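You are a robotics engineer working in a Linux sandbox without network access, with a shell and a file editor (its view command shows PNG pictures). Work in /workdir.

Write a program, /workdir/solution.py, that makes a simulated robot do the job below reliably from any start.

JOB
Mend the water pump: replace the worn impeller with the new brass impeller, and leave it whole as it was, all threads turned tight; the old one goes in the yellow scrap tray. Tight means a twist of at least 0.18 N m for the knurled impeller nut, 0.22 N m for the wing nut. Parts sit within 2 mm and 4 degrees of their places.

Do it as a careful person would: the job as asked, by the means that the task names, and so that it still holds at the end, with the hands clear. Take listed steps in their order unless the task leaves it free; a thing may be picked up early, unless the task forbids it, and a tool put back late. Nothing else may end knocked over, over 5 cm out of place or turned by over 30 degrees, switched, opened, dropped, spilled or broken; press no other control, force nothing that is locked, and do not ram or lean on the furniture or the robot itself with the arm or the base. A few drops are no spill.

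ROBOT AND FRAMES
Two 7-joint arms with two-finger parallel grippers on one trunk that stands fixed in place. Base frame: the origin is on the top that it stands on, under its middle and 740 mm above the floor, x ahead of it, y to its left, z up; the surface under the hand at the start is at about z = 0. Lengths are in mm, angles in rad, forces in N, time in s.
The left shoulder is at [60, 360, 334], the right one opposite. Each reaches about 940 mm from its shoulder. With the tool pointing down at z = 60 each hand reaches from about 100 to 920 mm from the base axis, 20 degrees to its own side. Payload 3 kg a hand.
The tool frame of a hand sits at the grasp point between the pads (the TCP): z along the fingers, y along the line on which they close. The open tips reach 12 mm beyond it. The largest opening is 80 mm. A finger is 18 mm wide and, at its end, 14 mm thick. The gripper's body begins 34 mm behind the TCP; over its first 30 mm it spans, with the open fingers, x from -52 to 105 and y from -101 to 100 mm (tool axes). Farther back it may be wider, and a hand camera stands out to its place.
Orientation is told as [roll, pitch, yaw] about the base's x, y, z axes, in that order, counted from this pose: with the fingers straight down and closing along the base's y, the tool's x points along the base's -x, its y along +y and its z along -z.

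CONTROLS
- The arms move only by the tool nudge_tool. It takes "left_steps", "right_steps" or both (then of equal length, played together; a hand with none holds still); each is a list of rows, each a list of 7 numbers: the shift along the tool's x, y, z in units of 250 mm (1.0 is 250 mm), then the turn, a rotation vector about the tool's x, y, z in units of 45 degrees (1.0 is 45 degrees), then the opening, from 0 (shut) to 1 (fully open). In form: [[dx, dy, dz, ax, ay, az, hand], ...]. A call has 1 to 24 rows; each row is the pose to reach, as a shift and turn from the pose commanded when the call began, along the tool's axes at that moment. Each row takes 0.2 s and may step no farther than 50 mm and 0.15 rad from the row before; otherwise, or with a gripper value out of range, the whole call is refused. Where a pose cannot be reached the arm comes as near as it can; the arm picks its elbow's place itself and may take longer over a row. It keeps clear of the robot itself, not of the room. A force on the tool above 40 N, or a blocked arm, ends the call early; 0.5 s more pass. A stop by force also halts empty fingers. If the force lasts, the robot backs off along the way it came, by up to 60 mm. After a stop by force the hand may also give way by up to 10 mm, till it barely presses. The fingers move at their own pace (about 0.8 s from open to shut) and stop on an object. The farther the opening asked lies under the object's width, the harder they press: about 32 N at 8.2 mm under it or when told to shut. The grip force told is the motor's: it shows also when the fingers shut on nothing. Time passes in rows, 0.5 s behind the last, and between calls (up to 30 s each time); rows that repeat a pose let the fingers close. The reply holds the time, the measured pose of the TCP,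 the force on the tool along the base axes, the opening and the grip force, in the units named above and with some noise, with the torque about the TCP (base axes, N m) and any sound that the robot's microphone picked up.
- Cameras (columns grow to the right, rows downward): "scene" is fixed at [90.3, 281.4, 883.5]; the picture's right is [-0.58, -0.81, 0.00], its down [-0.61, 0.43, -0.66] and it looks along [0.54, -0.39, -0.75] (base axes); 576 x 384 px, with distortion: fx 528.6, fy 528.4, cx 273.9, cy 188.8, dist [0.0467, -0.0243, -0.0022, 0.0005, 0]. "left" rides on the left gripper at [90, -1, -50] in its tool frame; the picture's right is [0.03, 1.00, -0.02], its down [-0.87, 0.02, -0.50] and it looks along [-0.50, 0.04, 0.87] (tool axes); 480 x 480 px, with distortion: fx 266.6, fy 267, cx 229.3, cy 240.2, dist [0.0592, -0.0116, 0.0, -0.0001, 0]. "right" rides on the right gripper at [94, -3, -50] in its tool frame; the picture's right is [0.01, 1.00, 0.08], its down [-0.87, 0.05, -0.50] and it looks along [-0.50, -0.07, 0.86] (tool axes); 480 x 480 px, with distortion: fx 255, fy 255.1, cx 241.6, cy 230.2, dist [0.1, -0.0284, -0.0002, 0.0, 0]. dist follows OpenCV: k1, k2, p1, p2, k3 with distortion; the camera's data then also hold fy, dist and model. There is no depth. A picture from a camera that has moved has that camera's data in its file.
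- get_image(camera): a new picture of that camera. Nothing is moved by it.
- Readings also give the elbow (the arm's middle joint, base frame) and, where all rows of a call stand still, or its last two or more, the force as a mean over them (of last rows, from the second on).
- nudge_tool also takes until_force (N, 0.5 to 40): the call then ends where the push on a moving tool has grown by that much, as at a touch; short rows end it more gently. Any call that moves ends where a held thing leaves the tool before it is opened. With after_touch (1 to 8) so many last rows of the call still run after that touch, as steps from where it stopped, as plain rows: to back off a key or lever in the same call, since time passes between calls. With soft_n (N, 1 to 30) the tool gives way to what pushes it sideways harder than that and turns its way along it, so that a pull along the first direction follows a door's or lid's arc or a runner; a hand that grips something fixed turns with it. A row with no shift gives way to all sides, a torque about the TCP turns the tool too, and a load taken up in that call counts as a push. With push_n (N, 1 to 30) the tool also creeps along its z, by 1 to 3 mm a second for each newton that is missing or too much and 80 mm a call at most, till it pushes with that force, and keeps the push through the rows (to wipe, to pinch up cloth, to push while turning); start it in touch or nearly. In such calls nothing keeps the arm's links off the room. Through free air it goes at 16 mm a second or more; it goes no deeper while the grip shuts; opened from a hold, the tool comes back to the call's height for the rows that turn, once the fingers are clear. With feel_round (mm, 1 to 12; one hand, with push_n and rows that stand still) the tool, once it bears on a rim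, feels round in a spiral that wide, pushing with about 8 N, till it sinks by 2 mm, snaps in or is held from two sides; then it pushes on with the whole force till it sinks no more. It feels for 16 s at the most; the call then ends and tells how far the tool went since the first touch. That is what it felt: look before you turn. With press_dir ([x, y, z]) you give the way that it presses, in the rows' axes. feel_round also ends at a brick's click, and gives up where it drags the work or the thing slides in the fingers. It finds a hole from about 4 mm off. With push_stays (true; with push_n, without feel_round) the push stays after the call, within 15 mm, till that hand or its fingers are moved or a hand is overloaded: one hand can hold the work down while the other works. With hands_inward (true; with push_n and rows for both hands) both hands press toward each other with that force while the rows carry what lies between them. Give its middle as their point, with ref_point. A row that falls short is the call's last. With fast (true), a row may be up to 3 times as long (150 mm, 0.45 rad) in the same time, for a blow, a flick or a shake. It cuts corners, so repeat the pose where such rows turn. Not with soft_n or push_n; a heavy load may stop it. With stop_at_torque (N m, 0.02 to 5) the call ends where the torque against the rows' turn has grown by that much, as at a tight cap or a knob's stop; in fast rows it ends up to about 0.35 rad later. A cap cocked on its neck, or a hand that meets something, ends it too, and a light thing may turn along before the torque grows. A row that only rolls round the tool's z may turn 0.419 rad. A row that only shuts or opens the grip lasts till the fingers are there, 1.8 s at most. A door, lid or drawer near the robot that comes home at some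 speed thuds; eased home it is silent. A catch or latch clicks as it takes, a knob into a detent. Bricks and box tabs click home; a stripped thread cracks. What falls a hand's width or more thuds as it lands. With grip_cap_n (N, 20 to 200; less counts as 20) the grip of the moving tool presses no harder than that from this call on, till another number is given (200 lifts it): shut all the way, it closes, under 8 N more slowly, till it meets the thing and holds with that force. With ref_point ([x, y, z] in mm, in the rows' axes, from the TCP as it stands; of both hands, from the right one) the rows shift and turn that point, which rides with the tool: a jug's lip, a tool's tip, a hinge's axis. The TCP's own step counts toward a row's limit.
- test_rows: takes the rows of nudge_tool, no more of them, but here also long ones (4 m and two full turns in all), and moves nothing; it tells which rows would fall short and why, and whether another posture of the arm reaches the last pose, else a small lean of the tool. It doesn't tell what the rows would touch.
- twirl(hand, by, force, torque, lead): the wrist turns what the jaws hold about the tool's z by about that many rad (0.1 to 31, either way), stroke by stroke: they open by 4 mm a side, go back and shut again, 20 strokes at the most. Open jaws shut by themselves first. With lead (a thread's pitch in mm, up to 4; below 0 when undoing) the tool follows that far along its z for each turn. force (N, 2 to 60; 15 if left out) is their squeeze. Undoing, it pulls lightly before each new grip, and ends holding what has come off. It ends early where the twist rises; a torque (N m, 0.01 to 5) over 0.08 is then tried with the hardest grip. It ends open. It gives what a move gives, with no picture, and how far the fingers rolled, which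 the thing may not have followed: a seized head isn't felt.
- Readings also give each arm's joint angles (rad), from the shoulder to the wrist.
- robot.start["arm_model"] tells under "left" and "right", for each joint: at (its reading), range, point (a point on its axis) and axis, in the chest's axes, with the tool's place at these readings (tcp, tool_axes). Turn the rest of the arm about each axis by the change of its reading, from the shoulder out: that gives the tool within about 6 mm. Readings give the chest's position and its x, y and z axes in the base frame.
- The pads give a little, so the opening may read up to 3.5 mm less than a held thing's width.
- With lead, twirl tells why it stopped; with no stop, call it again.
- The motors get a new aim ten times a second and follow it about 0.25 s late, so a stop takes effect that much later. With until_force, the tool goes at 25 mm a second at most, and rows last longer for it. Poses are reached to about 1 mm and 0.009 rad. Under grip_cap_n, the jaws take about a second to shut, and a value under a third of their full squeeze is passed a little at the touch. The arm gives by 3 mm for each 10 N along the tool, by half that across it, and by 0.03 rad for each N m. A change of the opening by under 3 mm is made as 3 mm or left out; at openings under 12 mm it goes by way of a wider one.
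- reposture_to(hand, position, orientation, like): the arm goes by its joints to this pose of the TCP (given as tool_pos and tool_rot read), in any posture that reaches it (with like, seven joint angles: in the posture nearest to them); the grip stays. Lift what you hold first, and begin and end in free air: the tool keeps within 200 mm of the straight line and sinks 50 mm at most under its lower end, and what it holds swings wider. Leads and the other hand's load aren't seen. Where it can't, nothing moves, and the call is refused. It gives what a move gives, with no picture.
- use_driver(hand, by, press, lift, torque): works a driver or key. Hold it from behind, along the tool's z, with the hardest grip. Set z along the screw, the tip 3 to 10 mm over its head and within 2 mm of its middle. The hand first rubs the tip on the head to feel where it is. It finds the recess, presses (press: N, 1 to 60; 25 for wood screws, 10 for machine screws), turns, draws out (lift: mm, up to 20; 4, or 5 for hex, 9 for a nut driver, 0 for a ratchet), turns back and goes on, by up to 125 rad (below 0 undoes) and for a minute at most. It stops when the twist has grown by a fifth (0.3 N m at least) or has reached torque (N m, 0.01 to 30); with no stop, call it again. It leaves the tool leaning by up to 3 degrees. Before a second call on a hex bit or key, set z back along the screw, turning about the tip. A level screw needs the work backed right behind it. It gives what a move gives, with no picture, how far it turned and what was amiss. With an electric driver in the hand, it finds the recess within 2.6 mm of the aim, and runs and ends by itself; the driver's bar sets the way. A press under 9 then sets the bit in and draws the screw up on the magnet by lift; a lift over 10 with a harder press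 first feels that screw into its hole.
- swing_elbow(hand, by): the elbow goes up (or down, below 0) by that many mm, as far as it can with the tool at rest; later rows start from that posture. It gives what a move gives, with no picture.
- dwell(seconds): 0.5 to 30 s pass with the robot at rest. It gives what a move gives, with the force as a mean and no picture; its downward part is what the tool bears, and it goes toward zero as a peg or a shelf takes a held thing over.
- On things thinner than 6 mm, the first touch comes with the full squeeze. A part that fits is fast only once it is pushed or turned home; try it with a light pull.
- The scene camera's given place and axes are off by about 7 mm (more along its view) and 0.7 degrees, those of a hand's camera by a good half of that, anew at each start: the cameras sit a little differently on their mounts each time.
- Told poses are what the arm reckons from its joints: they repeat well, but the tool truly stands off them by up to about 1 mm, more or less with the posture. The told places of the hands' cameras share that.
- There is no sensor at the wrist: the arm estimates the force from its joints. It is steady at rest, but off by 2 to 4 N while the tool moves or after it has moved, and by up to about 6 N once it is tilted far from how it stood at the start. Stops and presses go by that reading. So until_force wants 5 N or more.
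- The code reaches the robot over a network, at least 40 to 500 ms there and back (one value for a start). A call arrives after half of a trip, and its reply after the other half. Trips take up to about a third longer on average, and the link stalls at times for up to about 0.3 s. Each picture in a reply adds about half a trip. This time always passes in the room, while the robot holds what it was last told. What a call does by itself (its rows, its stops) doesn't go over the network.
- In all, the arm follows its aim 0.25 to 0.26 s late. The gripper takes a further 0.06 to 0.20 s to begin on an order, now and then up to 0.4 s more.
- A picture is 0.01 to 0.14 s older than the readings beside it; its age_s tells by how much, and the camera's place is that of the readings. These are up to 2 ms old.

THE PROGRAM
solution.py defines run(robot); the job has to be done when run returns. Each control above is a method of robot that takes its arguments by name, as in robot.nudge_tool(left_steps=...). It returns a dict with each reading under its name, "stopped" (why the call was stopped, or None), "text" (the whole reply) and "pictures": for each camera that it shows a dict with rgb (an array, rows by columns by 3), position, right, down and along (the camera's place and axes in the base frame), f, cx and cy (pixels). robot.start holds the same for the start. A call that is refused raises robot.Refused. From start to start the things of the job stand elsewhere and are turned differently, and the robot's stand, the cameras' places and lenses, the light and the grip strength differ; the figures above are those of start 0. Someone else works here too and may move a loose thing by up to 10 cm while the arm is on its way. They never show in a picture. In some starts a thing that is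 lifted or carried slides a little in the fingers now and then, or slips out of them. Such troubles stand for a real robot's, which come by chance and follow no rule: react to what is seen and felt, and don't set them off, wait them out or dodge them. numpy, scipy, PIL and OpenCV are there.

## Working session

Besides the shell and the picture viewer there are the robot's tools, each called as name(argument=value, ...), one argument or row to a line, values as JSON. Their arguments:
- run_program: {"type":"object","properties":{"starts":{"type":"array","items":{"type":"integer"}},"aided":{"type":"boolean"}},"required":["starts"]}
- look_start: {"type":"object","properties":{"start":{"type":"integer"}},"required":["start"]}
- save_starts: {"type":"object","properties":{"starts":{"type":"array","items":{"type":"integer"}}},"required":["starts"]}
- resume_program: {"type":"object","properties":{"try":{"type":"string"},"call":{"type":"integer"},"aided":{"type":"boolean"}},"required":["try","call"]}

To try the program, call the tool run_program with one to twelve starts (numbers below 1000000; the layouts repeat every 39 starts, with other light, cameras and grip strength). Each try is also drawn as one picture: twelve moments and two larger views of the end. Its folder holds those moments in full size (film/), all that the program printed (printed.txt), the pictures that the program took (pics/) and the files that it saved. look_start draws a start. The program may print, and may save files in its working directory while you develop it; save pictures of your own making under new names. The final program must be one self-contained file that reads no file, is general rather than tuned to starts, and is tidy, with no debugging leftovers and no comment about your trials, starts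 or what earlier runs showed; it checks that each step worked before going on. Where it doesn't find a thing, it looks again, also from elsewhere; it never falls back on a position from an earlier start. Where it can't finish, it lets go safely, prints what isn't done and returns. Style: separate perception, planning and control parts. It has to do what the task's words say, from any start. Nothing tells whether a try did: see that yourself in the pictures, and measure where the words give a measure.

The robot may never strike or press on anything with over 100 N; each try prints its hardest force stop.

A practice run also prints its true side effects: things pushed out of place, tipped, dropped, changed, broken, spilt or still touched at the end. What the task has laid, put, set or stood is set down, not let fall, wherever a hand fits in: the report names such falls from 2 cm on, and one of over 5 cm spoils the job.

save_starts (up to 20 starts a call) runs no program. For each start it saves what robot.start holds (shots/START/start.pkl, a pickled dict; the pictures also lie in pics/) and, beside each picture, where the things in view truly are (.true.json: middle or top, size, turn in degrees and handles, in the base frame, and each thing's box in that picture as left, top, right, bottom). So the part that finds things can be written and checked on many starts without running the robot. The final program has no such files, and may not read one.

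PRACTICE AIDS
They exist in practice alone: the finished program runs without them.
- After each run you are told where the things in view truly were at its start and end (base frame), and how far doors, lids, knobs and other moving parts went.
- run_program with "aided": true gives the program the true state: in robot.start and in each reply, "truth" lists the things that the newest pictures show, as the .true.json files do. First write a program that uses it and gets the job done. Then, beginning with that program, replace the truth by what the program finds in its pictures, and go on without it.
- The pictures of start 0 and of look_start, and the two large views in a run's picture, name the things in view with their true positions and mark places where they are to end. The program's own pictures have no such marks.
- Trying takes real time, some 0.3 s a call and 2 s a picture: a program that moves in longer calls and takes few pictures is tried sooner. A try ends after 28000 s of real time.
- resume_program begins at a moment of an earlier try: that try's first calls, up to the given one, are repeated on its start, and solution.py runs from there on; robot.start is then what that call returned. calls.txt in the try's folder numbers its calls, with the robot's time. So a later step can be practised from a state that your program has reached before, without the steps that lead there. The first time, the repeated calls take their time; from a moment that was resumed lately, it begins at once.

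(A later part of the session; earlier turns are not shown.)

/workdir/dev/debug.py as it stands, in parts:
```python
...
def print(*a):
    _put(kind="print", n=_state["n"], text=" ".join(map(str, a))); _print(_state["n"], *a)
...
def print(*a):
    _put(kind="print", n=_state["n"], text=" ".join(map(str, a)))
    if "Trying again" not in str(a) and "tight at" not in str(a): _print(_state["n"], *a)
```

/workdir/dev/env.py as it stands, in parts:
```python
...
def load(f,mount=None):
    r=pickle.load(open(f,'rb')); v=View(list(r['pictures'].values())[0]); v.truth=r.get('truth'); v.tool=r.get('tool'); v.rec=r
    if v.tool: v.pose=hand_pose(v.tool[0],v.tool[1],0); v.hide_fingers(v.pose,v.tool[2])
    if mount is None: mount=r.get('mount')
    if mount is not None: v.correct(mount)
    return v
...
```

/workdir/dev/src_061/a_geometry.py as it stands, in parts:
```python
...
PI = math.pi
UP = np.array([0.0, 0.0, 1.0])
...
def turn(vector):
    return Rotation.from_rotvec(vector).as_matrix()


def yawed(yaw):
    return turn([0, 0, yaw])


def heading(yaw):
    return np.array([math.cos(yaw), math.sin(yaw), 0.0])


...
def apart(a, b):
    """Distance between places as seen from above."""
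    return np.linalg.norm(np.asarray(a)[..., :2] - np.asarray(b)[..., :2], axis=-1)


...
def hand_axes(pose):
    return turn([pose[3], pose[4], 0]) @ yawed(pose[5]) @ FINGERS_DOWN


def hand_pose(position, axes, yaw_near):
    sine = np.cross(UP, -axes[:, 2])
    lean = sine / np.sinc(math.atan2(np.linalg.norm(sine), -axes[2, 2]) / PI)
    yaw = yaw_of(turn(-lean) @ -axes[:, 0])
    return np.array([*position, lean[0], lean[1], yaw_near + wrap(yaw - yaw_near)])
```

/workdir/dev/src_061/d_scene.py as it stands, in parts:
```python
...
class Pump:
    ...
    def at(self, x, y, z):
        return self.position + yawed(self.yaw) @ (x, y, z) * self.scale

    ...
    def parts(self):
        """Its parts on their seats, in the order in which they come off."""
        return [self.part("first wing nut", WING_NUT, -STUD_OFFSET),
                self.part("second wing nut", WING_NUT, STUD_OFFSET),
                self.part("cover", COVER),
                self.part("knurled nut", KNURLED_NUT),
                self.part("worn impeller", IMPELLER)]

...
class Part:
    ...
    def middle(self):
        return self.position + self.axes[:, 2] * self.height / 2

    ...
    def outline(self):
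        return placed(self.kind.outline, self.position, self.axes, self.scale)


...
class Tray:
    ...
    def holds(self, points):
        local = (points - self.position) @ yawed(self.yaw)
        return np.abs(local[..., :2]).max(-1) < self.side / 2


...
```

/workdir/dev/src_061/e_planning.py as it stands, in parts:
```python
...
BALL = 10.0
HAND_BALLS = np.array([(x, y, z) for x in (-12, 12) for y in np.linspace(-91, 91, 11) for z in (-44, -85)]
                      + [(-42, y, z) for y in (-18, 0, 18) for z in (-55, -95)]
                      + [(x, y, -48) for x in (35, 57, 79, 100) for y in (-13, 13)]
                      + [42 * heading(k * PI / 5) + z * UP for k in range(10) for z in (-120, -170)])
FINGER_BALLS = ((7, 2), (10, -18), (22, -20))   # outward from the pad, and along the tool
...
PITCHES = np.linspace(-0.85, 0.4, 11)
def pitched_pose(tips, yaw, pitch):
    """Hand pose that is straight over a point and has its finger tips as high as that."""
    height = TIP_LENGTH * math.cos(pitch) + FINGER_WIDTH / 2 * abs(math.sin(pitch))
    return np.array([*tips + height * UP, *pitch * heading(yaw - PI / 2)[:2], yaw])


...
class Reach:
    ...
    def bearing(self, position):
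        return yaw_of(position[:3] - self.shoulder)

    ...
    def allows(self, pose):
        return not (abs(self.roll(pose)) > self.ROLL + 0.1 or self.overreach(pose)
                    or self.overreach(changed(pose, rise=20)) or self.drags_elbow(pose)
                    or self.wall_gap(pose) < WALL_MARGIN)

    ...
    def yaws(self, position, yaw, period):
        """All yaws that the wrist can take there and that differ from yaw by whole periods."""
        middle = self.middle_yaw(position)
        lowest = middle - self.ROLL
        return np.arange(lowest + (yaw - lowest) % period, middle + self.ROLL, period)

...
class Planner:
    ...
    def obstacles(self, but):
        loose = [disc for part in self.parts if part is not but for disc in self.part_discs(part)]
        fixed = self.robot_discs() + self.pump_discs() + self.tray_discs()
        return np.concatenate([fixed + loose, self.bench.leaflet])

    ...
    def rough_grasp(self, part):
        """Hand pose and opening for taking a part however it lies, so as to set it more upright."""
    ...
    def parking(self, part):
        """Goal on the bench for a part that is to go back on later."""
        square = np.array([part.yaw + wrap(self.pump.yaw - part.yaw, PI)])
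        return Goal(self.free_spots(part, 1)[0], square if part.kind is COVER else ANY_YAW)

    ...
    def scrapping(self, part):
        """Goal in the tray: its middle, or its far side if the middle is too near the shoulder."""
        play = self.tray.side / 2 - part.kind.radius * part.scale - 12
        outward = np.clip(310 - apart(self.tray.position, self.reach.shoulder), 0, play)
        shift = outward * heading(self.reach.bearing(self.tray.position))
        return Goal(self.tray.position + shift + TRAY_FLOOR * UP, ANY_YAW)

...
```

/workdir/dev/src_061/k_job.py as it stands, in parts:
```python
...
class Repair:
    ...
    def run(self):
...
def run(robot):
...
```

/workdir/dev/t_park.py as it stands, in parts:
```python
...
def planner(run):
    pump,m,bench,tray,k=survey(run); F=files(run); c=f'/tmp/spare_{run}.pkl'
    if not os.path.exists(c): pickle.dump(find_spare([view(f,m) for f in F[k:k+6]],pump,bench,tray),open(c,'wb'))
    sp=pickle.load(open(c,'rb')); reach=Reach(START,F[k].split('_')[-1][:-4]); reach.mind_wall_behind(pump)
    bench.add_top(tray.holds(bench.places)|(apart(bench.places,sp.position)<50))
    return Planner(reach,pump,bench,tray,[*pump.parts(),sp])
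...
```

run_program(
  starts=[305,344,290,291,292,293,294,295,296,297,298,299],
)

```text
start 305: the program ran to its end; ended at 1411 s after 696 calls; force stops 0; side effects: none; picture: runs/061_start305/film.png
truly, at the start (base frame, mm): pump inlet cover middle [183.0, 42.0, 153.0], turned -97.0 degrees; knurled impeller nut middle [183.0, 42.0, 155.0], turned 141.0 degrees; wing nut middle [192.0, 110.0, 150.0], turned -78.0 degrees; wing nut middle [175.0, -25.0, 151.0], turned 14.0 degrees; pan top [242.0, -232.0, -4.0], turned -83.0 degrees; leaflet middle [448.0, 88.0, 132.0], turned -96.0 degrees; yellow scrap tray middle [242.0, -232.0, 7.0], turned -83.0 degrees
truly, at the end (base frame, mm): pump inlet cover middle [184.0, 42.0, 153.0], turned -97.0 degrees; knurled impeller nut middle [183.0, 42.0, 153.0], turned 118.0 degrees; wing nut middle [192.0, 110.0, 149.0], turned -163.0 degrees; wing nut middle [175.0, -25.0, 149.0], turned -165.0 degrees; worn impeller middle [257.0, -224.0, 9.0], turned -165.0 degrees; pan top [242.0, -232.0, -4.0], turned -83.0 degrees; yellow scrap tray middle [242.0, -232.0, 7.0], turned -83.0 degrees; leaflet middle [448.0, 88.0, 132.0], turned -96.0 degrees
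Trying again, as the arm refused a move (it found no way there; nothing moved).
The knurled nut is tight at 0.30 N m.
The first wing nut is tight at 0.82 N m.
The second wing nut is tight at 0.56 N m.
The pump is mended.

start 344: the program ran to its end; ended at 2222 s after 926 calls; force stops 0; side effects: none; picture: runs/061_start344/film.png
truly, at the start (base frame, mm): new brass impeller middle [13.0, -146.0, 5.0], turned -71.0 degrees; pump inlet cover middle [183.0, 42.0, 153.0], turned -97.0 degrees; knurled impeller nut middle [183.0, 42.0, 155.0], turned 141.0 degrees; wing nut middle [192.0, 110.0, 150.0], turned -78.0 degrees; wing nut middle [175.0, -25.0, 151.0], turned 14.0 degrees; leaflet middle [448.0, 88.0, 132.0], turned -96.0 degrees
truly, at the end (base frame, mm): pump inlet cover middle [183.0, 43.0, 153.0], turned -97.0 degrees; knurled impeller nut middle [183.0, 42.0, 153.0], turned 10.0 degrees; wing nut middle [243.0, -97.0, 2.0], turned -44.0 degrees; wing nut middle [472.0, -369.0, 2.0], turned 7.0 degrees; yellow scrap tray middle [242.0, -232.0, 7.0], turned -83.0 degrees
Trying again, as the arm refused a move (it found no way there; nothing moved).
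The knurled nut is tight at 0.28 N m.
Trying again, as the hand cannot get at the first wing nut.
Trying again, as the hand cannot get at the first wing nut.
Trying again, as the hand cannot get at the first wing nut.
Trying again, as the hand cannot get at the first wing nut.
Trying again, as the hand cannot get at the first wing nut.
Trying again, as the hand cannot get at the first wing nut.
Trying again, as the hand cannot get at the first wing nut.
Trying again, as the hand cannot get at the first wing nut.
Trying again, as the hand cannot get at the first wing nut.
Trying again, as the hand cannot get at the first wing nut.
Trying again, as the hand cannot get at the first wing nut.
Trying again, as the hand cannot get at the first wing nut.
Trying again, as the hand cannot get at the first wing nut.
Trying again, as the hand cannot get at the first wing nut.
Trying again, as the hand cannot get at the first wing nut.
Trying again, as the hand cannot get at the first wing nut.
Trying again, as the hand cannot get at the first wing nut.
Trying again, as the hand cannot get at the first wing nut.
Trying again, as the hand cannot get at the first wing nut.
Trying again, as the hand cannot get at the first wing nut.
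Giving up, as the hand cannot get at the first wing nut. Not done: screw on the first wing nut, screw on the second wing nut, check on the worn impeller.

start 290: the program ran to its end; ended at 1783 s after 842 calls; force stops 0; side effects: none; picture: runs/061_start290/film.png
truly, at the start (base frame, mm): new brass impeller middle [520.0, 326.0, 10.0], turned -15.0 degrees; pump inlet cover middle [763.0, 354.0, 160.0], turned -145.0 degrees; knurled impeller nut middle [763.0, 354.0, 160.0], turned -145.0 degrees; wing nut middle [820.0, 394.0, 157.0], turned -150.0 degrees; wing nut middle [707.0, 315.0, 157.0], turned 119.0 degrees; pan top [594.0, 124.0, 1.0], turned -137.0 degrees
truly, at the end (base frame, mm): pump inlet cover middle [764.0, 354.0, 160.0], turned -145.0 degrees; knurled impeller nut middle [763.0, 354.0, 160.0], turned -46.0 degrees; wing nut middle [820.0, 394.0, 156.0], turned 120.0 degrees; wing nut middle [707.0, 315.0, 156.0], turned 114.0 degrees; worn impeller middle [595.0, 122.0, 15.0], turned -180.0 degrees; pan top [594.0, 124.0, 1.0], turned -137.0 degrees; yellow scrap tray middle [594.0, 124.0, 13.0], turned -137.0 degrees
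Trying again, as the part slipped out of the fingers.
The knurled nut is tight at 0.46 N m.
The first wing nut is tight at 0.76 N m.
The second wing nut is tight at 0.65 N m.
The pump is mended.

start 291: the program ran to its end; ended at 2294 s after 1044 calls; force stops 0; side effects: none; picture: runs/061_start291/film.png
truly, at the start (base frame, mm): new brass impeller middle [554.0, -81.0, 7.0], turned 93.0 degrees; pump inlet cover middle [646.0, -198.0, 150.0], turned 178.0 degrees; knurled impeller nut middle [646.0, -198.0, 149.0], turned 178.0 degrees; wing nut middle [712.0, -201.0, 146.0], turned -89.0 degrees; wing nut middle [581.0, -195.0, 147.0], turned -126.0 degrees; pan top [367.0, -218.0, -1.0], turned 173.0 degrees; leaflet middle [551.0, -475.0, 132.0], turned 178.0 degrees; yellow scrap tray middle [367.0, -218.0, 11.0], turned 173.0 degrees
truly, at the end (base frame, mm): new brass impeller middle [646.0, -198.0, 127.0], turned 178.0 degrees; pump inlet cover middle [647.0, -198.0, 150.0], turned 178.0 degrees; wing nut middle [573.0, -314.0, 4.0], turned -144.0 degrees; wing nut middle [581.0, -195.0, 146.0], turned 51.0 degrees; worn impeller middle [366.0, -219.0, 12.0], turned -179.0 degrees; pan top [367.0, -218.0, -1.0], turned 173.0 degrees; leaflet middle [551.0, -475.0, 132.0], turned 178.0 degrees; yellow scrap tray middle [367.0, -218.0, 11.0], turned 173.0 degrees
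The knurled nut is tight at 0.43 N m.
The first wing nut is tight at 0.75 N m.
Trying again, as the hand cannot get at the second wing nut.
Trying again, as the hand cannot get at the second wing nut.
Trying again, as the hand cannot get at the second wing nut.
Trying again, as the hand cannot get at the second wing nut.
Trying again, as the hand cannot get at the second wing nut.
Trying again, as the hand cannot get at the second wing nut.
Trying again, as the hand cannot get at the second wing nut.
Trying again, as the hand cannot get at the second wing nut.
Trying again, as the hand cannot get at the second wing nut.
Trying again, as the hand cannot get at the second wing nut.
Trying again, as the hand cannot get at the second wing nut.
Trying again, as the hand cannot get at the second wing nut.
Trying again, as the hand cannot get at the second wing nut.
Trying again, as the hand cannot get at the second wing nut.
Trying again, as the hand cannot get at the second wing nut.
Trying again, as the hand cannot get at the second wing nut.
Trying again, as the hand cannot get at the second wing nut.
Trying again, as the hand cannot get at the second wing nut.
Trying again, as the hand cannot get at the second wing nut.
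Trying again, as the hand cannot get at the second wing nut.
Giving up, as the hand cannot get at the second wing nut. Not done: screw on the second wing nut, check on the worn impeller.

start 292: the program ran to its end; ended at 1897 s after 1050 calls; force stops 0; side effects: none; picture: runs/061_start292/film.png
truly, at the start (base frame, mm): new brass impeller middle [507.0, -146.0, 7.0], turned -12.0 degrees; pump inlet cover middle [644.0, -238.0, 154.0], turned 176.0 degrees; knurled impeller nut middle [644.0, -238.0, 155.0], turned -131.0 degrees; wing nut middle [711.0, -243.0, 150.0], turned 176.0 degrees; wing nut middle [576.0, -233.0, 150.0], turned 176.0 degrees; pan top [326.0, -236.0, -2.0], turned 171.0 degrees; leaflet middle [679.0, -481.0, 131.0], turned 172.0 degrees
truly, at the end (base frame, mm): new brass impeller middle [644.0, -238.0, 131.0], turned 55.0 degrees; pump inlet cover middle [644.0, -238.0, 154.0], turned 176.0 degrees; knurled impeller nut middle [644.0, -238.0, 154.0], turned 16.0 degrees; wing nut middle [711.0, -243.0, 150.0], turned -18.0 degrees; wing nut middle [576.0, -233.0, 150.0], turned 163.0 degrees; worn impeller middle [341.0, -229.0, 11.0], turned 150.0 degrees; pan top [326.0, -236.0, -2.0], turned 171.0 degrees; yellow scrap tray middle [326.0, -236.0, 10.0], turned 171.0 degrees
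The knurled nut is tight at 0.25 N m.
The first wing nut is tight at 0.65 N m.
The second wing nut is tight at 0.55 N m.
The pump is mended.

start 293: the program ran to its end; ended at 1785 s after 850 calls; force stops 0; side effects: none; picture: runs/061_start293/film.png
truly, at the start (base frame, mm): new brass impeller middle [463.0, -134.0, 10.0], turned 53.0 degrees; pump inlet cover middle [617.0, -260.0, 152.0], turned 179.0 degrees; knurled impeller nut middle [617.0, -260.0, 152.0], turned 179.0 degrees; wing nut middle [682.0, -261.0, 150.0], turned -108.0 degrees; wing nut middle [551.0, -258.0, 149.0], turned 179.0 degrees; pan top [324.0, -171.0, 1.0], turned 166.0 degrees; leaflet middle [527.0, -540.0, 131.0], turned 177.0 degrees
truly, at the end (base frame, mm): new brass impeller middle [617.0, -260.0, 130.0], turned 59.0 degrees; pump inlet cover middle [617.0, -259.0, 152.0], turned 179.0 degrees; knurled impeller nut middle [617.0, -260.0, 152.0], turned 25.0 degrees; wing nut middle [682.0, -261.0, 148.0], turned 73.0 degrees; wing nut middle [551.0, -258.0, 148.0], turned -128.0 degrees; worn impeller middle [325.0, -173.0, 14.0], turned -116.0 degrees; pan top [324.0, -171.0, 1.0], turned 166.0 degrees; yellow scrap tray middle [324.0, -171.0, 12.0], turned 166.0 degrees
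The knurled nut is tight at 0.36 N m.
The first wing nut is tight at 0.81 N m.
The second wing nut is tight at 0.51 N m.
The pump is mended.

start 294: the program ran to its end; ended at 1957 s after 964 calls; force stops 0; side effects: none; picture: runs/061_start294/film.png
truly, at the start (base frame, mm): new brass impeller middle [648.0, -46.0, 14.0], turned 137.0 degrees; pump inlet cover middle [677.0, -209.0, 168.0], turned 178.0 degrees; knurled impeller nut middle [677.0, -209.0, 168.0], turned 178.0 degrees; wing nut middle [749.0, -211.0, 164.0], turned 178.0 degrees; wing nut middle [606.0, -207.0, 164.0], turned 178.0 degrees; pan top [438.0, -142.0, 4.0], turned 106.0 degrees; leaflet middle [561.0, -420.0, 143.0], turned 177.0 degrees
truly, at the end (base frame, mm): new brass impeller middle [678.0, -209.0, 144.0], turned 178.0 degrees; pump inlet cover middle [677.0, -209.0, 168.0], turned 179.0 degrees; knurled impeller nut middle [677.0, -209.0, 168.0], turned 112.0 degrees; wing nut middle [749.0, -211.0, 164.0], turned -31.0 degrees; wing nut middle [606.0, -207.0, 164.0], turned -25.0 degrees; worn impeller middle [438.0, -143.0, 18.0], turned -172.0 degrees; pan top [438.0, -142.0, 4.0], turned 106.0 degrees; yellow scrap tray middle [438.0, -142.0, 15.0], turned 106.0 degrees; leaflet middle [561.0, -420.0, 143.0], turned 177.0 degrees
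Trying again, as the part slipped out of the fingers.
The knurled nut is tight at 0.37 N m.
The first wing nut is tight at 1.05 N m.
The second wing nut is tight at 0.92 N m.
The pump is mended.

start 295: the program ran to its end; ended at 1695 s after 869 calls; force stops 0; side effects: none; picture: runs/061_start295/film.png
truly, at the start (base frame, mm): new brass impeller middle [569.0, -40.0, 6.0], turned 95.0 degrees; pump inlet cover middle [720.0, -116.0, 151.0], turned -178.0 degrees; knurled impeller nut middle [720.0, -116.0, 153.0], turned 97.0 degrees; wing nut middle [786.0, -114.0, 147.0], turned -178.0 degrees; wing nut middle [653.0, -119.0, 149.0], turned 113.0 degrees; pan top [456.0, -325.0, -3.0], turned 174.0 degrees; yellow scrap tray middle [456.0, -325.0, 7.0], turned 174.0 degrees
truly, at the end (base frame, mm): new brass impeller middle [720.0, -117.0, 128.0], turned 63.0 degrees; pump inlet cover middle [720.0, -116.0, 151.0], turned -178.0 degrees; knurled impeller nut middle [720.0, -116.0, 151.0], turned -71.0 degrees; wing nut middle [786.0, -114.0, 147.0], turned 167.0 degrees; wing nut middle [653.0, -119.0, 147.0], turned 167.0 degrees; worn impeller middle [454.0, -326.0, 10.0], turned 165.0 degrees; pan top [456.0, -325.0, -3.0], turned 174.0 degrees; yellow scrap tray middle [456.0, -325.0, 7.0], turned 174.0 degrees; leaflet middle [835.0, -368.0, 130.0], turned -179.0 degrees
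Trying again, as the part slipped out of the fingers.
The knurled nut is tight at 0.52 N m.
Trying again, as the part slipped out of the fingers.
The first wing nut is tight at 0.72 N m.
The second wing nut is tight at 0.72 N m.
The pump is mended.

start 296: the program ran to its end; ended at 1709 s after 878 calls; force stops 0; side effects: none; picture: runs/061_start296/film.png
truly, at the start (base frame, mm): new brass impeller middle [577.0, 289.0, 3.0], turned 83.0 degrees; pump inlet cover middle [768.0, 231.0, 152.0], turned -150.0 degrees; knurled impeller nut middle [768.0, 231.0, 151.0], turned -150.0 degrees; wing nut middle [827.0, 265.0, 149.0], turned -95.0 degrees; wing nut middle [709.0, 197.0, 149.0], turned -161.0 degrees; pan top [616.0, 116.0, -6.0], turned -65.0 degrees; yellow scrap tray middle [616.0, 116.0, 5.0], turned -65.0 degrees
truly, at the end (base frame, mm): pump inlet cover middle [767.0, 232.0, 152.0], turned -150.0 degrees; knurled impeller nut middle [768.0, 231.0, 151.0], turned 160.0 degrees; wing nut middle [827.0, 265.0, 148.0], turned 130.0 degrees; wing nut middle [709.0, 197.0, 148.0], turned -102.0 degrees; worn impeller middle [617.0, 116.0, 7.0], turned -75.0 degrees; pan top [616.0, 116.0, -6.0], turned -65.0 degrees; yellow scrap tray middle [616.0, 116.0, 5.0], turned -65.0 degrees; leaflet middle [777.0, -49.0, 133.0], turned -147.0 degrees
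The knurled nut is tight at 0.33 N m.
Trying again, as the fingers missed the cover.
The first wing nut is tight at 0.97 N m.
The second wing nut is tight at 0.67 N m.
The pump is mended.

start 297: the program ran to its end; ended at 1800 s after 910 calls; force stops 0; side effects: none; picture: runs/061_start297/film.png
truly, at the start (base frame, mm): new brass impeller middle [512.0, -145.0, 8.0], turned 16.0 degrees; pump inlet cover middle [649.0, -245.0, 163.0], turned 179.0 degrees; knurled impeller nut middle [649.0, -245.0, 163.0], turned -16.0 degrees; wing nut middle [721.0, -247.0, 159.0], turned 179.0 degrees; wing nut middle [578.0, -244.0, 159.0], turned 179.0 degrees; pan top [402.0, -308.0, -2.0], turned -170.0 degrees
truly, at the end (base frame, mm): new brass impeller middle [650.0, -245.0, 139.0], turned -1.0 degrees; pump inlet cover middle [650.0, -245.0, 163.0], turned 179.0 degrees; knurled impeller nut middle [649.0, -245.0, 163.0], turned 17.0 degrees; wing nut middle [721.0, -247.0, 159.0], turned -124.0 degrees; wing nut middle [578.0, -244.0, 159.0], turned -108.0 degrees; worn impeller middle [402.0, -308.0, 12.0], turned 180.0 degrees; pan top [402.0, -308.0, -2.0], turned -170.0 degrees; yellow scrap tray middle [402.0, -308.0, 10.0], turned -170.0 degrees; leaflet middle [633.0, -514.0, 133.0], turned 178.0 degrees
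The knurled nut is tight at 0.25 N m.
The first wing nut is tight at 0.83 N m.
The second wing nut is tight at 1.03 N m.
The pump is mended.

start 298: the program ran to its end; ended at 1626 s after 867 calls; force stops 0; side effects: none; picture: runs/061_start298/film.png
truly, at the start (base frame, mm): new brass impeller middle [632.0, 55.0, 10.0], turned -35.0 degrees; pump inlet cover middle [738.0, -57.0, 170.0], turned -166.0 degrees; knurled impeller nut middle [738.0, -57.0, 169.0], turned -166.0 degrees; wing nut middle [809.0, -39.0, 166.0], turned 45.0 degrees; wing nut middle [667.0, -75.0, 168.0], turned 140.0 degrees; pan top [447.0, -146.0, 0.0], turned -142.0 degrees
truly, at the end (base frame, mm): new brass impeller middle [738.0, -57.0, 145.0], turned 74.0 degrees; pump inlet cover middle [738.0, -57.0, 170.0], turned -166.0 degrees; knurled impeller nut middle [738.0, -57.0, 169.0], turned -61.0 degrees; wing nut middle [809.0, -39.0, 166.0], turned 152.0 degrees; wing nut middle [667.0, -75.0, 166.0], turned 44.0 degrees; worn impeller middle [447.0, -148.0, 14.0], turned -151.0 degrees; pan top [447.0, -146.0, 0.0], turned -142.0 degrees; yellow scrap tray middle [447.0, -146.0, 11.0], turned -142.0 degrees; leaflet middle [785.0, -339.0, 123.0], turned -169.0 degrees
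The knurled nut is tight at 0.58 N m.
The first wing nut is tight at 0.83 N m.
The second wing nut is tight at 0.94 N m.
The pump is mended.

start 299: the program ran to its end; ended at 1909 s after 881 calls; force stops 0; side effects: none; picture: runs/061_start299/film.png
truly, at the start (base frame, mm): new brass impeller middle [489.0, 51.0, 10.0], turned -109.0 degrees; pump inlet cover middle [732.0, -46.0, 176.0], turned -173.0 degrees; knurled impeller nut middle [732.0, -46.0, 177.0], turned 171.0 degrees; wing nut middle [808.0, -37.0, 174.0], turned 47.0 degrees; wing nut middle [657.0, -54.0, 171.0], turned -173.0 degrees; pan top [426.0, -121.0, -1.0], turned -154.0 degrees; leaflet middle [734.0, -324.0, 136.0], turned -173.0 degrees
truly, at the end (base frame, mm): new brass impeller middle [732.0, -46.0, 150.0], turned -113.0 degrees; pump inlet cover middle [732.0, -46.0, 176.0], turned -173.0 degrees; knurled impeller nut middle [732.0, -46.0, 175.0], turned -178.0 degrees; wing nut middle [808.0, -37.0, 171.0], turned 32.0 degrees; wing nut middle [657.0, -54.0, 171.0], turned 131.0 degrees; worn impeller middle [426.0, -122.0, 14.0], turned -165.0 degrees; pan top [426.0, -121.0, -1.0], turned -154.0 degrees; yellow scrap tray middle [426.0, -121.0, 11.0], turned -154.0 degrees; leaflet middle [734.0, -324.0, 136.0], turned -173.0 degrees
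The knurled nut is tight at 0.35 N m.
The first wing nut is tight at 0.73 N m.
The second wing nut is tight at 0.94 N m.
The pump is mended.
```

```bash
cd /workdir/dev; cat ../src/b_shapes.py | sed -n 60,156p; nproc; cat > t_get.py <<'E'
from t_park import *
import time
def full(run):
    c=f'/tmp/park_{run}.pkl'; plan=planner(run)
    if not os.path.exists(c):
        for part in plan.parts[:4]: part.position=plan.parking(part).position
        pickle.dump([p.position for p in plan.parts[:4]],open(c,'wb'))
    for part,p in zip(plan.parts,pickle.load(open(c,'rb'))): part.position=p
    plan.parts[4].position=plan.scrapping(plan.parts[4]).position; plan.parts[5].position=plan.parts[5].seat
    return plan
def stage(plan,i):
    """the state in which nut i is fetched"""
    for j in {3:[],0:[3,2],1:[3,2,0]}[i]: plan.parts[j].position=plan.parts[j].seat
    return plan.parts[i]
def gets(plan,part):
    try: plan.rough_grasp(part); return True
    except Setback: return False
def one(run):
    rng=np.random.default_rng(int(run[-3:])); out=[]; plan=full(run)
    for i in (3,0,1):
        part=stage(plan,i); home=part.position; ob=plan.obstacles(part); n=0
        while n<14:
            p=home+rng.uniform(40,100)*heading(rng.uniform(0,7))
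            if (apart(ob,p)-ob[:,2]).min()<14 or plan.tray.holds(p) or plan.reach.wall-p@plan.reach.wall_side<15 or (p-plan.pump.position)@plan.reach.wall_side<-215: continue
            n+=1; part.position,part.axes=p,yawed(rng.uniform(0,PI))
            out.append((run,i,p,part.yaw,(p-plan.pump.position)@yawed(plan.pump.yaw),(home-plan.pump.position)@yawed(plan.pump.yaw),gets(plan,part)))
    return out
RUNS=[d.split('/')[-1] for p in('048','050','051','052') for d in sorted(glob.glob(f'/workdir/runs/{p}_*'))]
if __name__=='__main__':
    with Pool(2) as p: A=sum(p.map(one,RUNS,1),[])
    pickle.dump(A,open('/tmp/get.pkl','wb'))
    print(len(A),'unreachable',sum(not a[-1] for a in A))
    for a in A:
        if not a[-1]: print(int(a[0][-3:])%39,a[1],a[2][:2].round(),'pump frame',a[4][:2].round(),'home',a[5][:2].round())
E
time python t_get.py
```

```text
    """The rings of a convex turned body, from its (radius, z) profile going up."""
    normals = np.diff(profile, axis=0)[:, ::-1] * [1, -1]
    rings = zip(profile[1:], normals, normals[1:])
    return np.concatenate([ring(*corner, count, faces) for corner, *faces in rings])


def wing_outline():
    corners = np.array([(5.6, 0, 10.2), (10.6, 0, 19.1), (16.1, 0, 19.9), (18.7, 0, 16.7),
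                        (17.6, 0, 11.0), (8.2, 0, 1.8)])
    across = np.array([0, 1.8, 0])
    edges = [line(corner - across, corner + across, 1) for corner in corners[1:3]]
    for k, (start, end, count) in enumerate(zip(corners, corners[1:], (4, 3, 2, 2, 4))):
        rim = np.cross(end - start, across)
        for side in (across, -across):
            edges.append(line(start + side, end + side, count, rim, side * (k > 2)))
    between_wings = np.linspace(0.45, PI - 0.45, 13)
    edges += [ring(8.08, 10.2, between_wings[::2]), ring(8.08, 10.2, between_wings[1::2], (TOP, WALL))]
    return np.concatenate([repeated(2, *edges), ring(4.6, 10.2, 12),
                           ring(8.08, 0, 18, (BOTTOM, WALL)), ring(4.6, 0, 12, (BOTTOM, NO_FACE))])


def vane_outline():
    """The two top edges of each of the six spiral vanes, sampled in turn."""
    tops = [radius * heading(0.0353 * (radius - 40.6)) + 10.5 * UP for radius in np.linspace(14, 38, 11)]
    edges = np.concatenate([line(start, end, 1) for start, end in zip(tops, tops[1:])])
    edges[:, 0] += np.resize([1.1, -1.1], (len(edges), 1)) * np.cross(UP, edges[:, 1])
    return repeated(6, edges)


COVER_RINGS = np.concatenate([
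    repeated(2, ring(56.5, 9.3, np.linspace(0.26, PI - 0.26, 32), (TOP, WALL))),
    ring(23.05, 46.2, 24), ring(16.8, 46.2, 32)])
COVER_EARS = repeated(
    2, ring(11.0, 9.4, np.linspace(-1.7, 1.7, 12), (TOP, WALL), STUD_OFFSET),
    line((57, 10, 9.4), (63, 10, 9.4), 3, UP, (0, 1, 0)),
    line((57, -10, 9.4), (63, -10, 9.4), 3, UP, (0, -1, 0)),
    ring(4.6, 9.4, 10, x=STUD_OFFSET))
WING_HUB = ring(8.08, 10.2, 20)
IMPELLER_RINGS = np.concatenate([
    lathed([(0, 0), (40.1, 0), (40.1, 3.0), (0, 3.0)], 40),
    ring(11.45, 25.9, 20), ring(5.5, 25.9, 14)])


@dataclass(frozen=True, eq=False)
class Kind:
    """What is known of a kind of part."""
    outline: np.ndarray
    period: float       # it looks the same after this turn; 0 if it is round
    discs: tuple        # (x, radius, height) of upright cylinders that contain it
    width: float        # between the pads
    tips: float         # height of the finger tips that hold it
    seat: float         # height of its foot over the bench in the whole pump
    entry: float        # height at which its foot meets the stud or shaft
    lying: tuple        # (tilt, turn about its own axis) of the ways that it lies when fallen over
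    rings: object = None    # the round edges of a large part
    thread: float = 0   # length of thread that it is screwed down by
    pitch: float = 0

    @property
    def height(self):
        return max(height for _, _, height in self.discs)

    @property
    def radius(self):
        return max(abs(x) + radius for x, radius, _ in self.discs)

    @property
    def search_step(self):
        return min(max(self.radius / 10, 2), 4)


COVER = Kind(
    outline=np.concatenate([COVER_RINGS, COVER_EARS]), rings=COVER_RINGS,
    period=PI, lying=((0.22, 0), (0.22, PI / 2), (0.4, 0)),
    discs=((0, 57, 10), (0, 42, 16), (0, 24, 46.2), (67, 11, 10), (-67, 11, 10)),
    width=46.0, tips=28.0, seat=135.7, entry=STUD_TOP - 3)
WING_NUT = Kind(
    outline=wing_outline(),
    period=PI, lying=((1.0, 1.25), (1.0, -1.25), (PI / 2, 0.31), (PI / 2, -0.31), (2.15, 0), (PI, 0)),
    discs=((0, 19, 19.9),),
    width=15.5, tips=2.5, seat=145.2, entry=STUD_TOP, thread=8.5, pitch=1.17)
KNURLED_NUT = Kind(
    outline=np.concatenate([
        ring(11.6, 1.2, 24, (BOTTOM, WALL)), barrel(11.6, 1.2, 13.2, 3), knurls(11.6, 2, 12),
        ring(11.6, 13.2, 24),
        lathed([(11.0, 13.2), (10.2, 15.5), (8.2, 17.8), (4.8, 19.5), (0, 20.2)], 24),
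        ring(11.0, 0, 12, (BOTTOM, NO_FACE)), ring(4.6, 0, 14, (BOTTOM, NO_FACE))]),
    period=0.0, lying=((PI / 4, 0), (PI / 2, 0), (3 * PI / 4, 0), (PI, 0)),
    discs=((0, 12, 20.2),),
    width=22.3, tips=3.5, seat=149.3, entry=SHAFT_TOP, thread=8.3, pitch=1.0)
IMPELLER = Kind(
    outline=np.concatenate([IMPELLER_RINGS, vane_outline()]), rings=IMPELLER_RINGS,
    period=PI / 3, lying=((0.3, 0), (0.3, 0.35), (0.3, 0.7)),
    discs=((0, 41, 12), (0, 12, 26.1)),
    width=23.0, tips=14.5, seat=122.4, entry=SHAFT_TOP)


2
1638 unreachable 92
5 3 [676. 223.] pump frame [-132.  -49.] home [-189.    8.]
5 3 [654. 277.] pump frame [-119.    8.] home [-189.    8.]
6 1 [ 550. -279.] pump frame [-179. -189.] home [-162.  -92.]
6 1 [ 616. -216.] pump frame [-105. -134.] home [-162.  -92.]
7 1 [600.  32.] pump frame [-117.    8.] home [-213.   13.]
10 1 [623. -94.] pump frame [-112.  -88.] home [-193.  -37.]
10 1 [603.  -2.] pump frame [-110.    6.] home [-193.  -37.]
13 3 [ 624. -272.] pump frame [ -61. -117.] home [-143.  -86.]
13 3 [ 570. -194.] pump frame [-113.  -38.] home [-143.  -86.]
13 3 [ 603. -301.] pump frame [ -83. -145.] home [-143.  -86.]
13 3 [ 568. -290.] pump frame [-118. -133.] home [-143.  -86.]
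13 3 [ 479. -310.] pump frame [-207. -151.] home [-143.  -86.]
13 3 [ 630. -285.] pump frame [ -55. -131.] home [-143.  -86.]
13 3 [ 588. -299.] pump frame [ -98. -143.] home [-143.  -86.]
14 0 [ 510. -343.] pump frame [-101.  -89.] home [-178.  -67.]
14 0 [ 503. -281.] pump frame [-110.  -27.] home [-178.  -67.]
14 0 [ 506. -282.] pump frame [-107.  -28.] home [-178.  -67.]
18 1 [ 525. -350.] pump frame [-116. -157.] home [-147.  -86.]
18 1 [ 539. -199.] pump frame [-107.   -5.] home [-147.  -86.]
18 1 [ 522. -322.] pump frame [-119. -129.] home [-147.  -86.]
18 1 [ 519. -341.] pump frame [-121. -148.] home [-147.  -86.]
18 1 [ 545. -244.] pump frame [-99. -50.] home [-147.  -86.]
23 1 [549.  25.] pump frame [-293.  -68.] home [-325.  -42.]
25 1 [ 644. -128.] pump frame [-109.  -46.] home [-165.  -83.]
25 1 [ 641. -114.] pump frame [-108.  -32.] home [-165.  -83.]
25 1 [ 665. -232.] pump frame [-113. -152.] home [-165.  -83.]
26 3 [ 658. -171.] pump frame [ -89. -115.] home [-169.  -71.]
26 3 [622. -95.] pump frame [-116.  -36.] home [-169.  -71.]
26 3 [ 646. -166.] pump frame [-100. -109.] home [-169.  -71.]
26 3 [614. -50.] pump frame [-118.   10.] home [-169.  -71.]
26 3 [ 620. -187.] pump frame [-128. -127.] home [-169.  -71.]
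26 1 [610. -84.] pump frame [-126.  -24.] home [-199.   23.]
27 0 [690. 136.] pump frame [-192. -154.] home [-167.  -76.]
28 0 [588. 241.] pump frame [-154.   52.] home [-131.  130.]
28 0 [631. 249.] pump frame [-113.   36.] home [-131.  130.]
29 3 [ 700. -144.] pump frame [ 43. 115.] home [-32. 158.]
29 0 [ 661. -154.] pump frame [  6. 102.] home [ 79. 156.]
29 1 [ 558. -379.] pump frame [ -80. -130.] home [-155.  -72.]
29 1 [ 475. -393.] pump frame [-162. -151.] home [-155.  -72.]
29 1 [ 500. -376.] pump frame [-139. -131.] home [-155.  -72.]
29 1 [ 533. -387.] pump frame [-105. -140.] home [-155.  -72.]
29 1 [ 527. -301.] pump frame [-117.  -54.] home [-155.  -72.]
29 1 [ 537. -374.] pump frame [-102. -127.] home [-155.  -72.]
29 1 [ 532. -300.] pump frame [-112.  -53.] home [-155.  -72.]
29 1 [ 467. -403.] pump frame [-170. -161.] home [-155.  -72.]
29 1 [ 563. -357.] pump frame [ -77. -108.] home [-155.  -72.]
29 1 [ 518. -366.] pump frame [-122. -120.] home [-155.  -72.]
29 1 [ 531. -337.] pump frame [-111.  -90.] home [-155.  -72.]
29 1 [ 557. -354.] pump frame [ -84. -106.] home [-155.  -72.]
30 1 [753. 152.] pump frame [ -84. -109.] home [-172.  -71.]
30 1 [677. 233.] pump frame [-107.   -0.] home [-172.  -71.]
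30 1 [746. 165.] pump frame [-83. -94.] home [-172.  -71.]
31 0 [593. -20.] pump frame [-118.   12.] home [-206.   -9.]
32 3 [ 331. -243.] pump frame [-263. -182.] home [-283. -228.]
32 3 [ 430. -246.] pump frame [-253. -281.] home [-283. -228.]
32 3 [ 389. -224.] pump frame [-236. -237.] home [-283. -228.]
32 3 [ 429. -318.] pump frame [-324. -289.] home [-283. -228.]
32 3 [ 379. -229.] pump frame [-242. -229.] home [-283. -228.]
32 3 [ 431. -265.] pump frame [-271. -284.] home [-283. -228.]
32 3 [ 411. -248.] pump frame [-258. -263.] home [-283. -228.]
32 3 [ 352. -182.] pump frame [-200. -195.] home [-283. -228.]
32 3 [ 420. -233.] pump frame [-242. -270.] home [-283. -228.]
32 3 [ 447. -277.] pump frame [-282. -302.] home [-283. -228.]
32 0 [ 429. -366.] pump frame [-373. -296.] home [-401. -254.]
32 0 [ 463. -415.] pump frame [-416. -335.] home [-401. -254.]
32 0 [ 458. -380.] pump frame [-382. -326.] home [-401. -254.]
32 0 [ 446. -410.] pump frame [-414. -318.] home [-401. -254.]
32 0 [ 433. -393.] pump frame [-399. -303.] home [-401. -254.]
32 0 [ 472. -379.] pump frame [-379. -340.] home [-401. -254.]
32 0 [ 448. -396.] pump frame [-399. -318.] home [-401. -254.]
32 0 [ 443. -341.] pump frame [-346. -306.] home [-401. -254.]
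32 1 [299. -48.] pump frame [ -73. -126.] home [-131.  -77.]
32 1 [273. -47.] pump frame [ -76. -100.] home [-131.  -77.]
32 1 [302. -67.] pump frame [ -92. -131.] home [-131.  -77.]
32 1 [170. -78.] pump frame [-120.   -2.] home [-131.  -77.]
32 1 [278. -43.] pump frame [ -71. -104.] home [-131.  -77.]
32 1 [209. -72.] pump frame [-109.  -40.] home [-131.  -77.]
32 1 [ 180. -133.] pump frame [-173.  -19.] home [-131.  -77.]
32 1 [299. -92.] pump frame [-117. -131.] home [-131.  -77.]
34 3 [ 556. -238.] pump frame [-199. -190.] home [-291. -189.]
34 3 [ 561. -241.] pump frame [-195. -194.] home [-291. -189.]
34 3 [ 561. -270.] pump frame [-199. -223.] home [-291. -189.]
1 1 [ 589. -219.] pump frame [-117.  -41.] home [-144.  -94.]
1 1 [ 590. -323.] pump frame [-120. -145.] home [-144.  -94.]
1 1 [ 598. -220.] pump frame [-108.  -42.] home [-144.  -94.]
1 1 [ 580. -190.] pump frame [-124.  -12.] home [-144.  -94.]
1 1 [ 636. -304.] pump frame [ -74. -128.] home [-144.  -94.]
1 1 [ 597. -200.] pump frame [-109.  -22.] home [-144.  -94.]
1 1 [ 614. -310.] pump frame [ -96. -133.] home [-144.  -94.]
1 1 [ 586. -316.] pump frame [-124. -137.] home [-144.  -94.]
1 1 [ 600. -206.] pump frame [-106.  -28.] home [-144.  -94.]
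2 0 [ 634. -231.] pump frame [-114. -179.] home [-165.  -98.]
real	2m46.005s
user	5m9.921s
sys	0m13.643s
```

View /workdir/runs/061_start291/film.png

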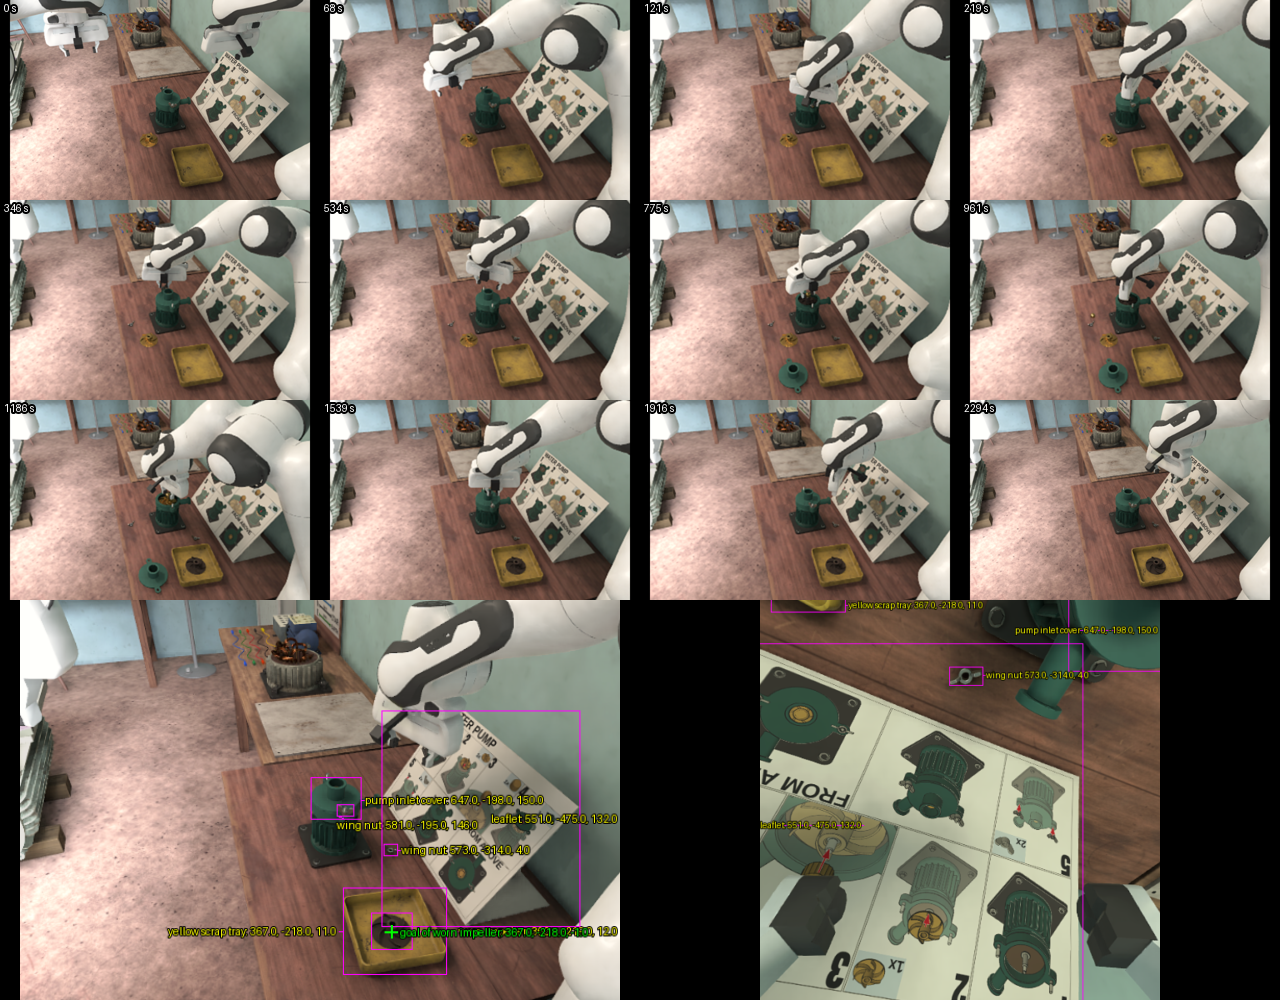

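```bash
cd /workdir/dev; cat > t_get2.py <<'E'
from t_get import *
import sol
A=[a for a in pickle.load(open('/tmp/get.pkl','rb')) if not a[-1]]
def gapf(plan,pose,opening,ob,bottom=None):
    fingers=[(0,s*(opening/2+y),z) for s in(-1,1) for y,z in FINGER_BALLS]; ax=hand_axes(pose)
    wrist=-180*ax[:,2]-88*heading(plan.reach.bearing(pose))
    c=pose[:3]+np.vstack([np.vstack([HAND_BALLS,fingers])@ax.T,wrist])
    g=np.maximum(apart(c[:,None],ob)-ob[:,2],c[:,2:]-ob[:,3])
    if bottom is not None: g=np.maximum(g,bottom-c[:,2:]-8)
    g=g.min(1,initial=99); r=plan.reach
    w=WALL[0]-max((c[:-1]@r.wall_side).max()+10,(pose[:3]-245*ax[:,2])@r.wall_side+60,(r.shoulder+r.wrist(pose))@r.wall_side+65)-10
    return min(g[:-1].min()-BALL,g[-1]-65,w,c[:len(HAND_BALLS),2].min()-BALL-plan.bench.z)
WALL=[0]
def one(a):
    run,i,p,yaw=a[:4]; plan=full(run); part=stage(plan,i); part.position,part.axes=p,yawed(yaw); r=plan.reach; WALL[0]=r.wall; r.wall=np.inf
    def obst():
        ob=plan.obstacles(part); return ob[(ob[:,3]>part.middle[2]+10)&(apart(ob,p)<300)]
    ob=obst(); L=plan.bench.leaflet; h=L[:,3]-plan.bench.z
    d=(L[:,:2]-plan.pump.position[:2])@r.wall_side[:2]; al=((L[:,:2]-plan.pump.position[:2])@heading(plan.pump.yaw)[:2]).round()
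    cnt=np.array([((al==al[k])&(d<=d[k]+1)).sum() for k in range(len(L))]); L[:,3]=plan.bench.z+np.minimum(18*cnt,300); ob2=obst()
    P=plan.pump; bot=np.where((apart(ob2,P.position)<110*P.scale)&(apart(ob2,P.position)>10)&(ob2[:,3]>plan.bench.z+100)&(ob2[:,2]>0),P.at(0,0,108)[2],-99)
    pts=part.outline()[:,0]; out={}
    def upd(k,g): out[k]=max(out.get(k,-99),g)
    for y in r.yaws(p,yaw,PI/12):
        c=heading(y+PI/2); op=np.ptp(pts@c)+10
        for pitch in PITCHES:
            pose=pitched_pose(p+np.sign(pitch)*np.clip(9-13*abs(pitch),-3,3.5)*heading(y),y,pitch)
            if not r.allows(pose): continue
            upd('wall',gapf(plan,pose,op,ob)); upd('slope',gapf(plan,pose,op,ob2))
            for s in(-1,1):
                q=pose.copy(); q[:3]+=s*c*(80-op)/2; upd('off',gapf(plan,q,80,ob2))
                q=hand_pose(pose[:3]+UP*op/2*.25,turn(s*.25*heading(y))@hand_axes(pose),y)
                if r.allows(q): upd('side',gapf(plan,q,op,ob2))
                g=gapf(plan,pose,op,ob2,bot)
                if g>out.get('slide',-99):
                    q=pose.copy(); q[:3]+=s*35*heading(y)+UP*15; upd('slide',min(g,gapf(plan,q,op,ob2)))
    return a,out
if __name__=='__main__':
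    with Pool(2) as p: B=p.map(one,A,1)
    pickle.dump(B,open('/tmp/get2.pkl','wb'))
    K=['wall','slope','off','side','slide']; G=np.array([[o.get(k,-99) for k in K] for a,o in B])
    for ks in([0],[1],[1,2],[1,3],[1,4],[1,2,3],[1,2,4],[1,2,3,4]): print([K[k] for k in ks],[(G[:,ks].max(1)<t).sum() for t in(0,-5,-10,-15)])
    for (a,o),g in zip(B,G):
        if g[1]<0: print(int(a[0][-3:])%39,a[1],a[4][:2].round(),g.round())
E
time python t_get2.py
```

```text
['wall'] [np.int64(83), np.int64(50), np.int64(12), np.int64(4)]
['slope'] [np.int64(63), np.int64(32), np.int64(12), np.int64(4)]
['slope', 'off'] [np.int64(28), np.int64(13), np.int64(0), np.int64(0)]
['slope', 'side'] [np.int64(41), np.int64(22), np.int64(5), np.int64(0)]
['slope', 'slide'] [np.int64(51), np.int64(23), np.int64(4), np.int64(0)]
['slope', 'off', 'side'] [np.int64(27), np.int64(11), np.int64(0), np.int64(0)]
['slope', 'off', 'slide'] [np.int64(27), np.int64(12), np.int64(0), np.int64(0)]
['slope', 'off', 'side', 'slide'] [np.int64(26), np.int64(10), np.int64(0), np.int64(0)]
5 3 [-119.    8.] [-4. -1.  7. -0. 10.]
7 1 [-117.    8.] [-8. -8. -2. -7.  3.]
10 1 [-110.    6.] [-6. -6.  3. -1.  2.]
13 3 [ -61. -117.] [-18. -15.  -8.  -6.  -9.]
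13 3 [-113.  -38.] [-3. -3.  4. -1. -1.]
13 3 [ -83. -145.] [-8. -7. -6. -5. -7.]
13 3 [-118. -133.] [-6. -4. -0. -2. -3.]
13 3 [-207. -151.] [-5. -1.  2.  3. -1.]
13 3 [ -55. -131.] [-19. -19.  -7. -12. -11.]
13 3 [ -98. -143.] [-7. -7. -5. -1. -6.]
14 0 [-101.  -89.] [-5. -1.  9. -3. -2.]
14 0 [-110.  -27.] [-11. -11.   3.  -8. -10.]
14 0 [-107.  -28.] [-13. -13.  -2.  -9. -10.]
18 1 [-107.   -5.] [-11. -11.  -3.  -5.  -4.]
18 1 [-99. -50.] [-2. -2.  7.  1.  1.]
25 1 [-109.  -46.] [-4. -4. 11.  4.  5.]
25 1 [-108.  -32.] [-10. -10.  -5.  -6.  -1.]
25 1 [-113. -152.] [-6. -4.  3.  6. -5.]
26 3 [ -89. -115.] [-7. -5.  1.  2. -7.]
26 3 [-116.  -36.] [-0. -0.  7.  4.  8.]
26 3 [-100. -109.] [-5. -2.  9.  8. -5.]
26 3 [-118.   10.] [-0. -0.  5. -1.  1.]
26 1 [-126.  -24.] [-6. -6.  4.  2.  5.]
28 0 [-154.   52.] [-5. -5. 14. -1. -1.]
28 0 [-113.   36.] [-7. -7.  9. -7. -7.]
29 3 [ 43. 115.] [-2. -2. 10. 10. -2.]
29 0 [  6. 102.] [-2. -2.  4.  7. -2.]
29 1 [ -80. -130.] [-7. -7. -5. -6. -7.]
29 1 [-162. -151.] [-5. -1.  2.  4. -1.]
29 1 [-105. -140.] [-7. -6. -6. -6. -6.]
29 1 [-117.  -54.] [-1. -1.  4.  4.  6.]
29 1 [-102. -127.] [-7. -5. -5.  3. -5.]
29 1 [-112.  -53.] [-3. -3.  5.  3.  2.]
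29 1 [-170. -161.] [-5. -4.  4.  2. -4.]
29 1 [ -77. -108.] [-9. -9. -4. -8. -7.]
29 1 [ -84. -106.] [-8. -8.  4. -6. -7.]
30 1 [ -84. -109.] [-7. -4.  3.  3. -6.]
30 1 [-107.   -0.] [-10. -10.  -6.  -9.  -4.]
30 1 [-83. -94.] [-7. -4.  7.  8. -5.]
31 0 [-118.   12.] [-3. -2.  8.  2. 10.]
32 3 [-263. -182.] [-1. -1.  9.  0. -1.]
32 3 [-236. -237.] [-6. -3.  4.  2. -3.]
32 3 [-200. -195.] [-7. -7. -6. -5. -7.]
32 3 [-242. -270.] [-6. -3. -5. -6. -3.]
32 3 [-282. -302.] [-5. -3.  5. -5. -3.]
32 1 [ -73. -126.] [-8. -7. -5. -9. -8.]
32 1 [ -76. -100.] [-11. -11.  -3. -15.  -8.]
32 1 [ -92. -131.] [-6. -2. -3. -7. -8.]
32 1 [-120.   -2.] [-13. -13.  -2. -12. -13.]
32 1 [ -71. -104.] [ -9.  -9.  -6. -16.  -7.]
32 1 [-109.  -40.] [-12. -12.  -3.  -3. -12.]
32 1 [-173.  -19.] [-1. -1.  7. -1. -2.]
34 3 [-199. -190.] [-7. -6. -5. -6. -6.]
34 3 [-195. -194.] [-6. -6. -5. -7. -6.]
34 3 [-199. -223.] [-7. -7. -7. -6. -7.]
1 1 [-117.  -41.] [-5. -5.  3. -3. -0.]
1 1 [-120. -145.] [-6. -4.  4.  4.  3.]
1 1 [-108.  -42.] [-9. -9.  3. -3. -4.]
1 1 [-124.  -12.] [-7. -7.  1. -3. -3.]
1 1 [ -74. -128.] [-6. -6. -4. -3. -7.]
1 1 [-109.  -22.] [-19. -19.  -3. -13. -10.]
1 1 [ -96. -133.] [-5. -4.  6.  5. -4.]
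1 1 [-106.  -28.] [-16. -16.  -8. -14.  -9.]
real	1m43.314s
user	3m20.357s
sys	0m0.826s
```

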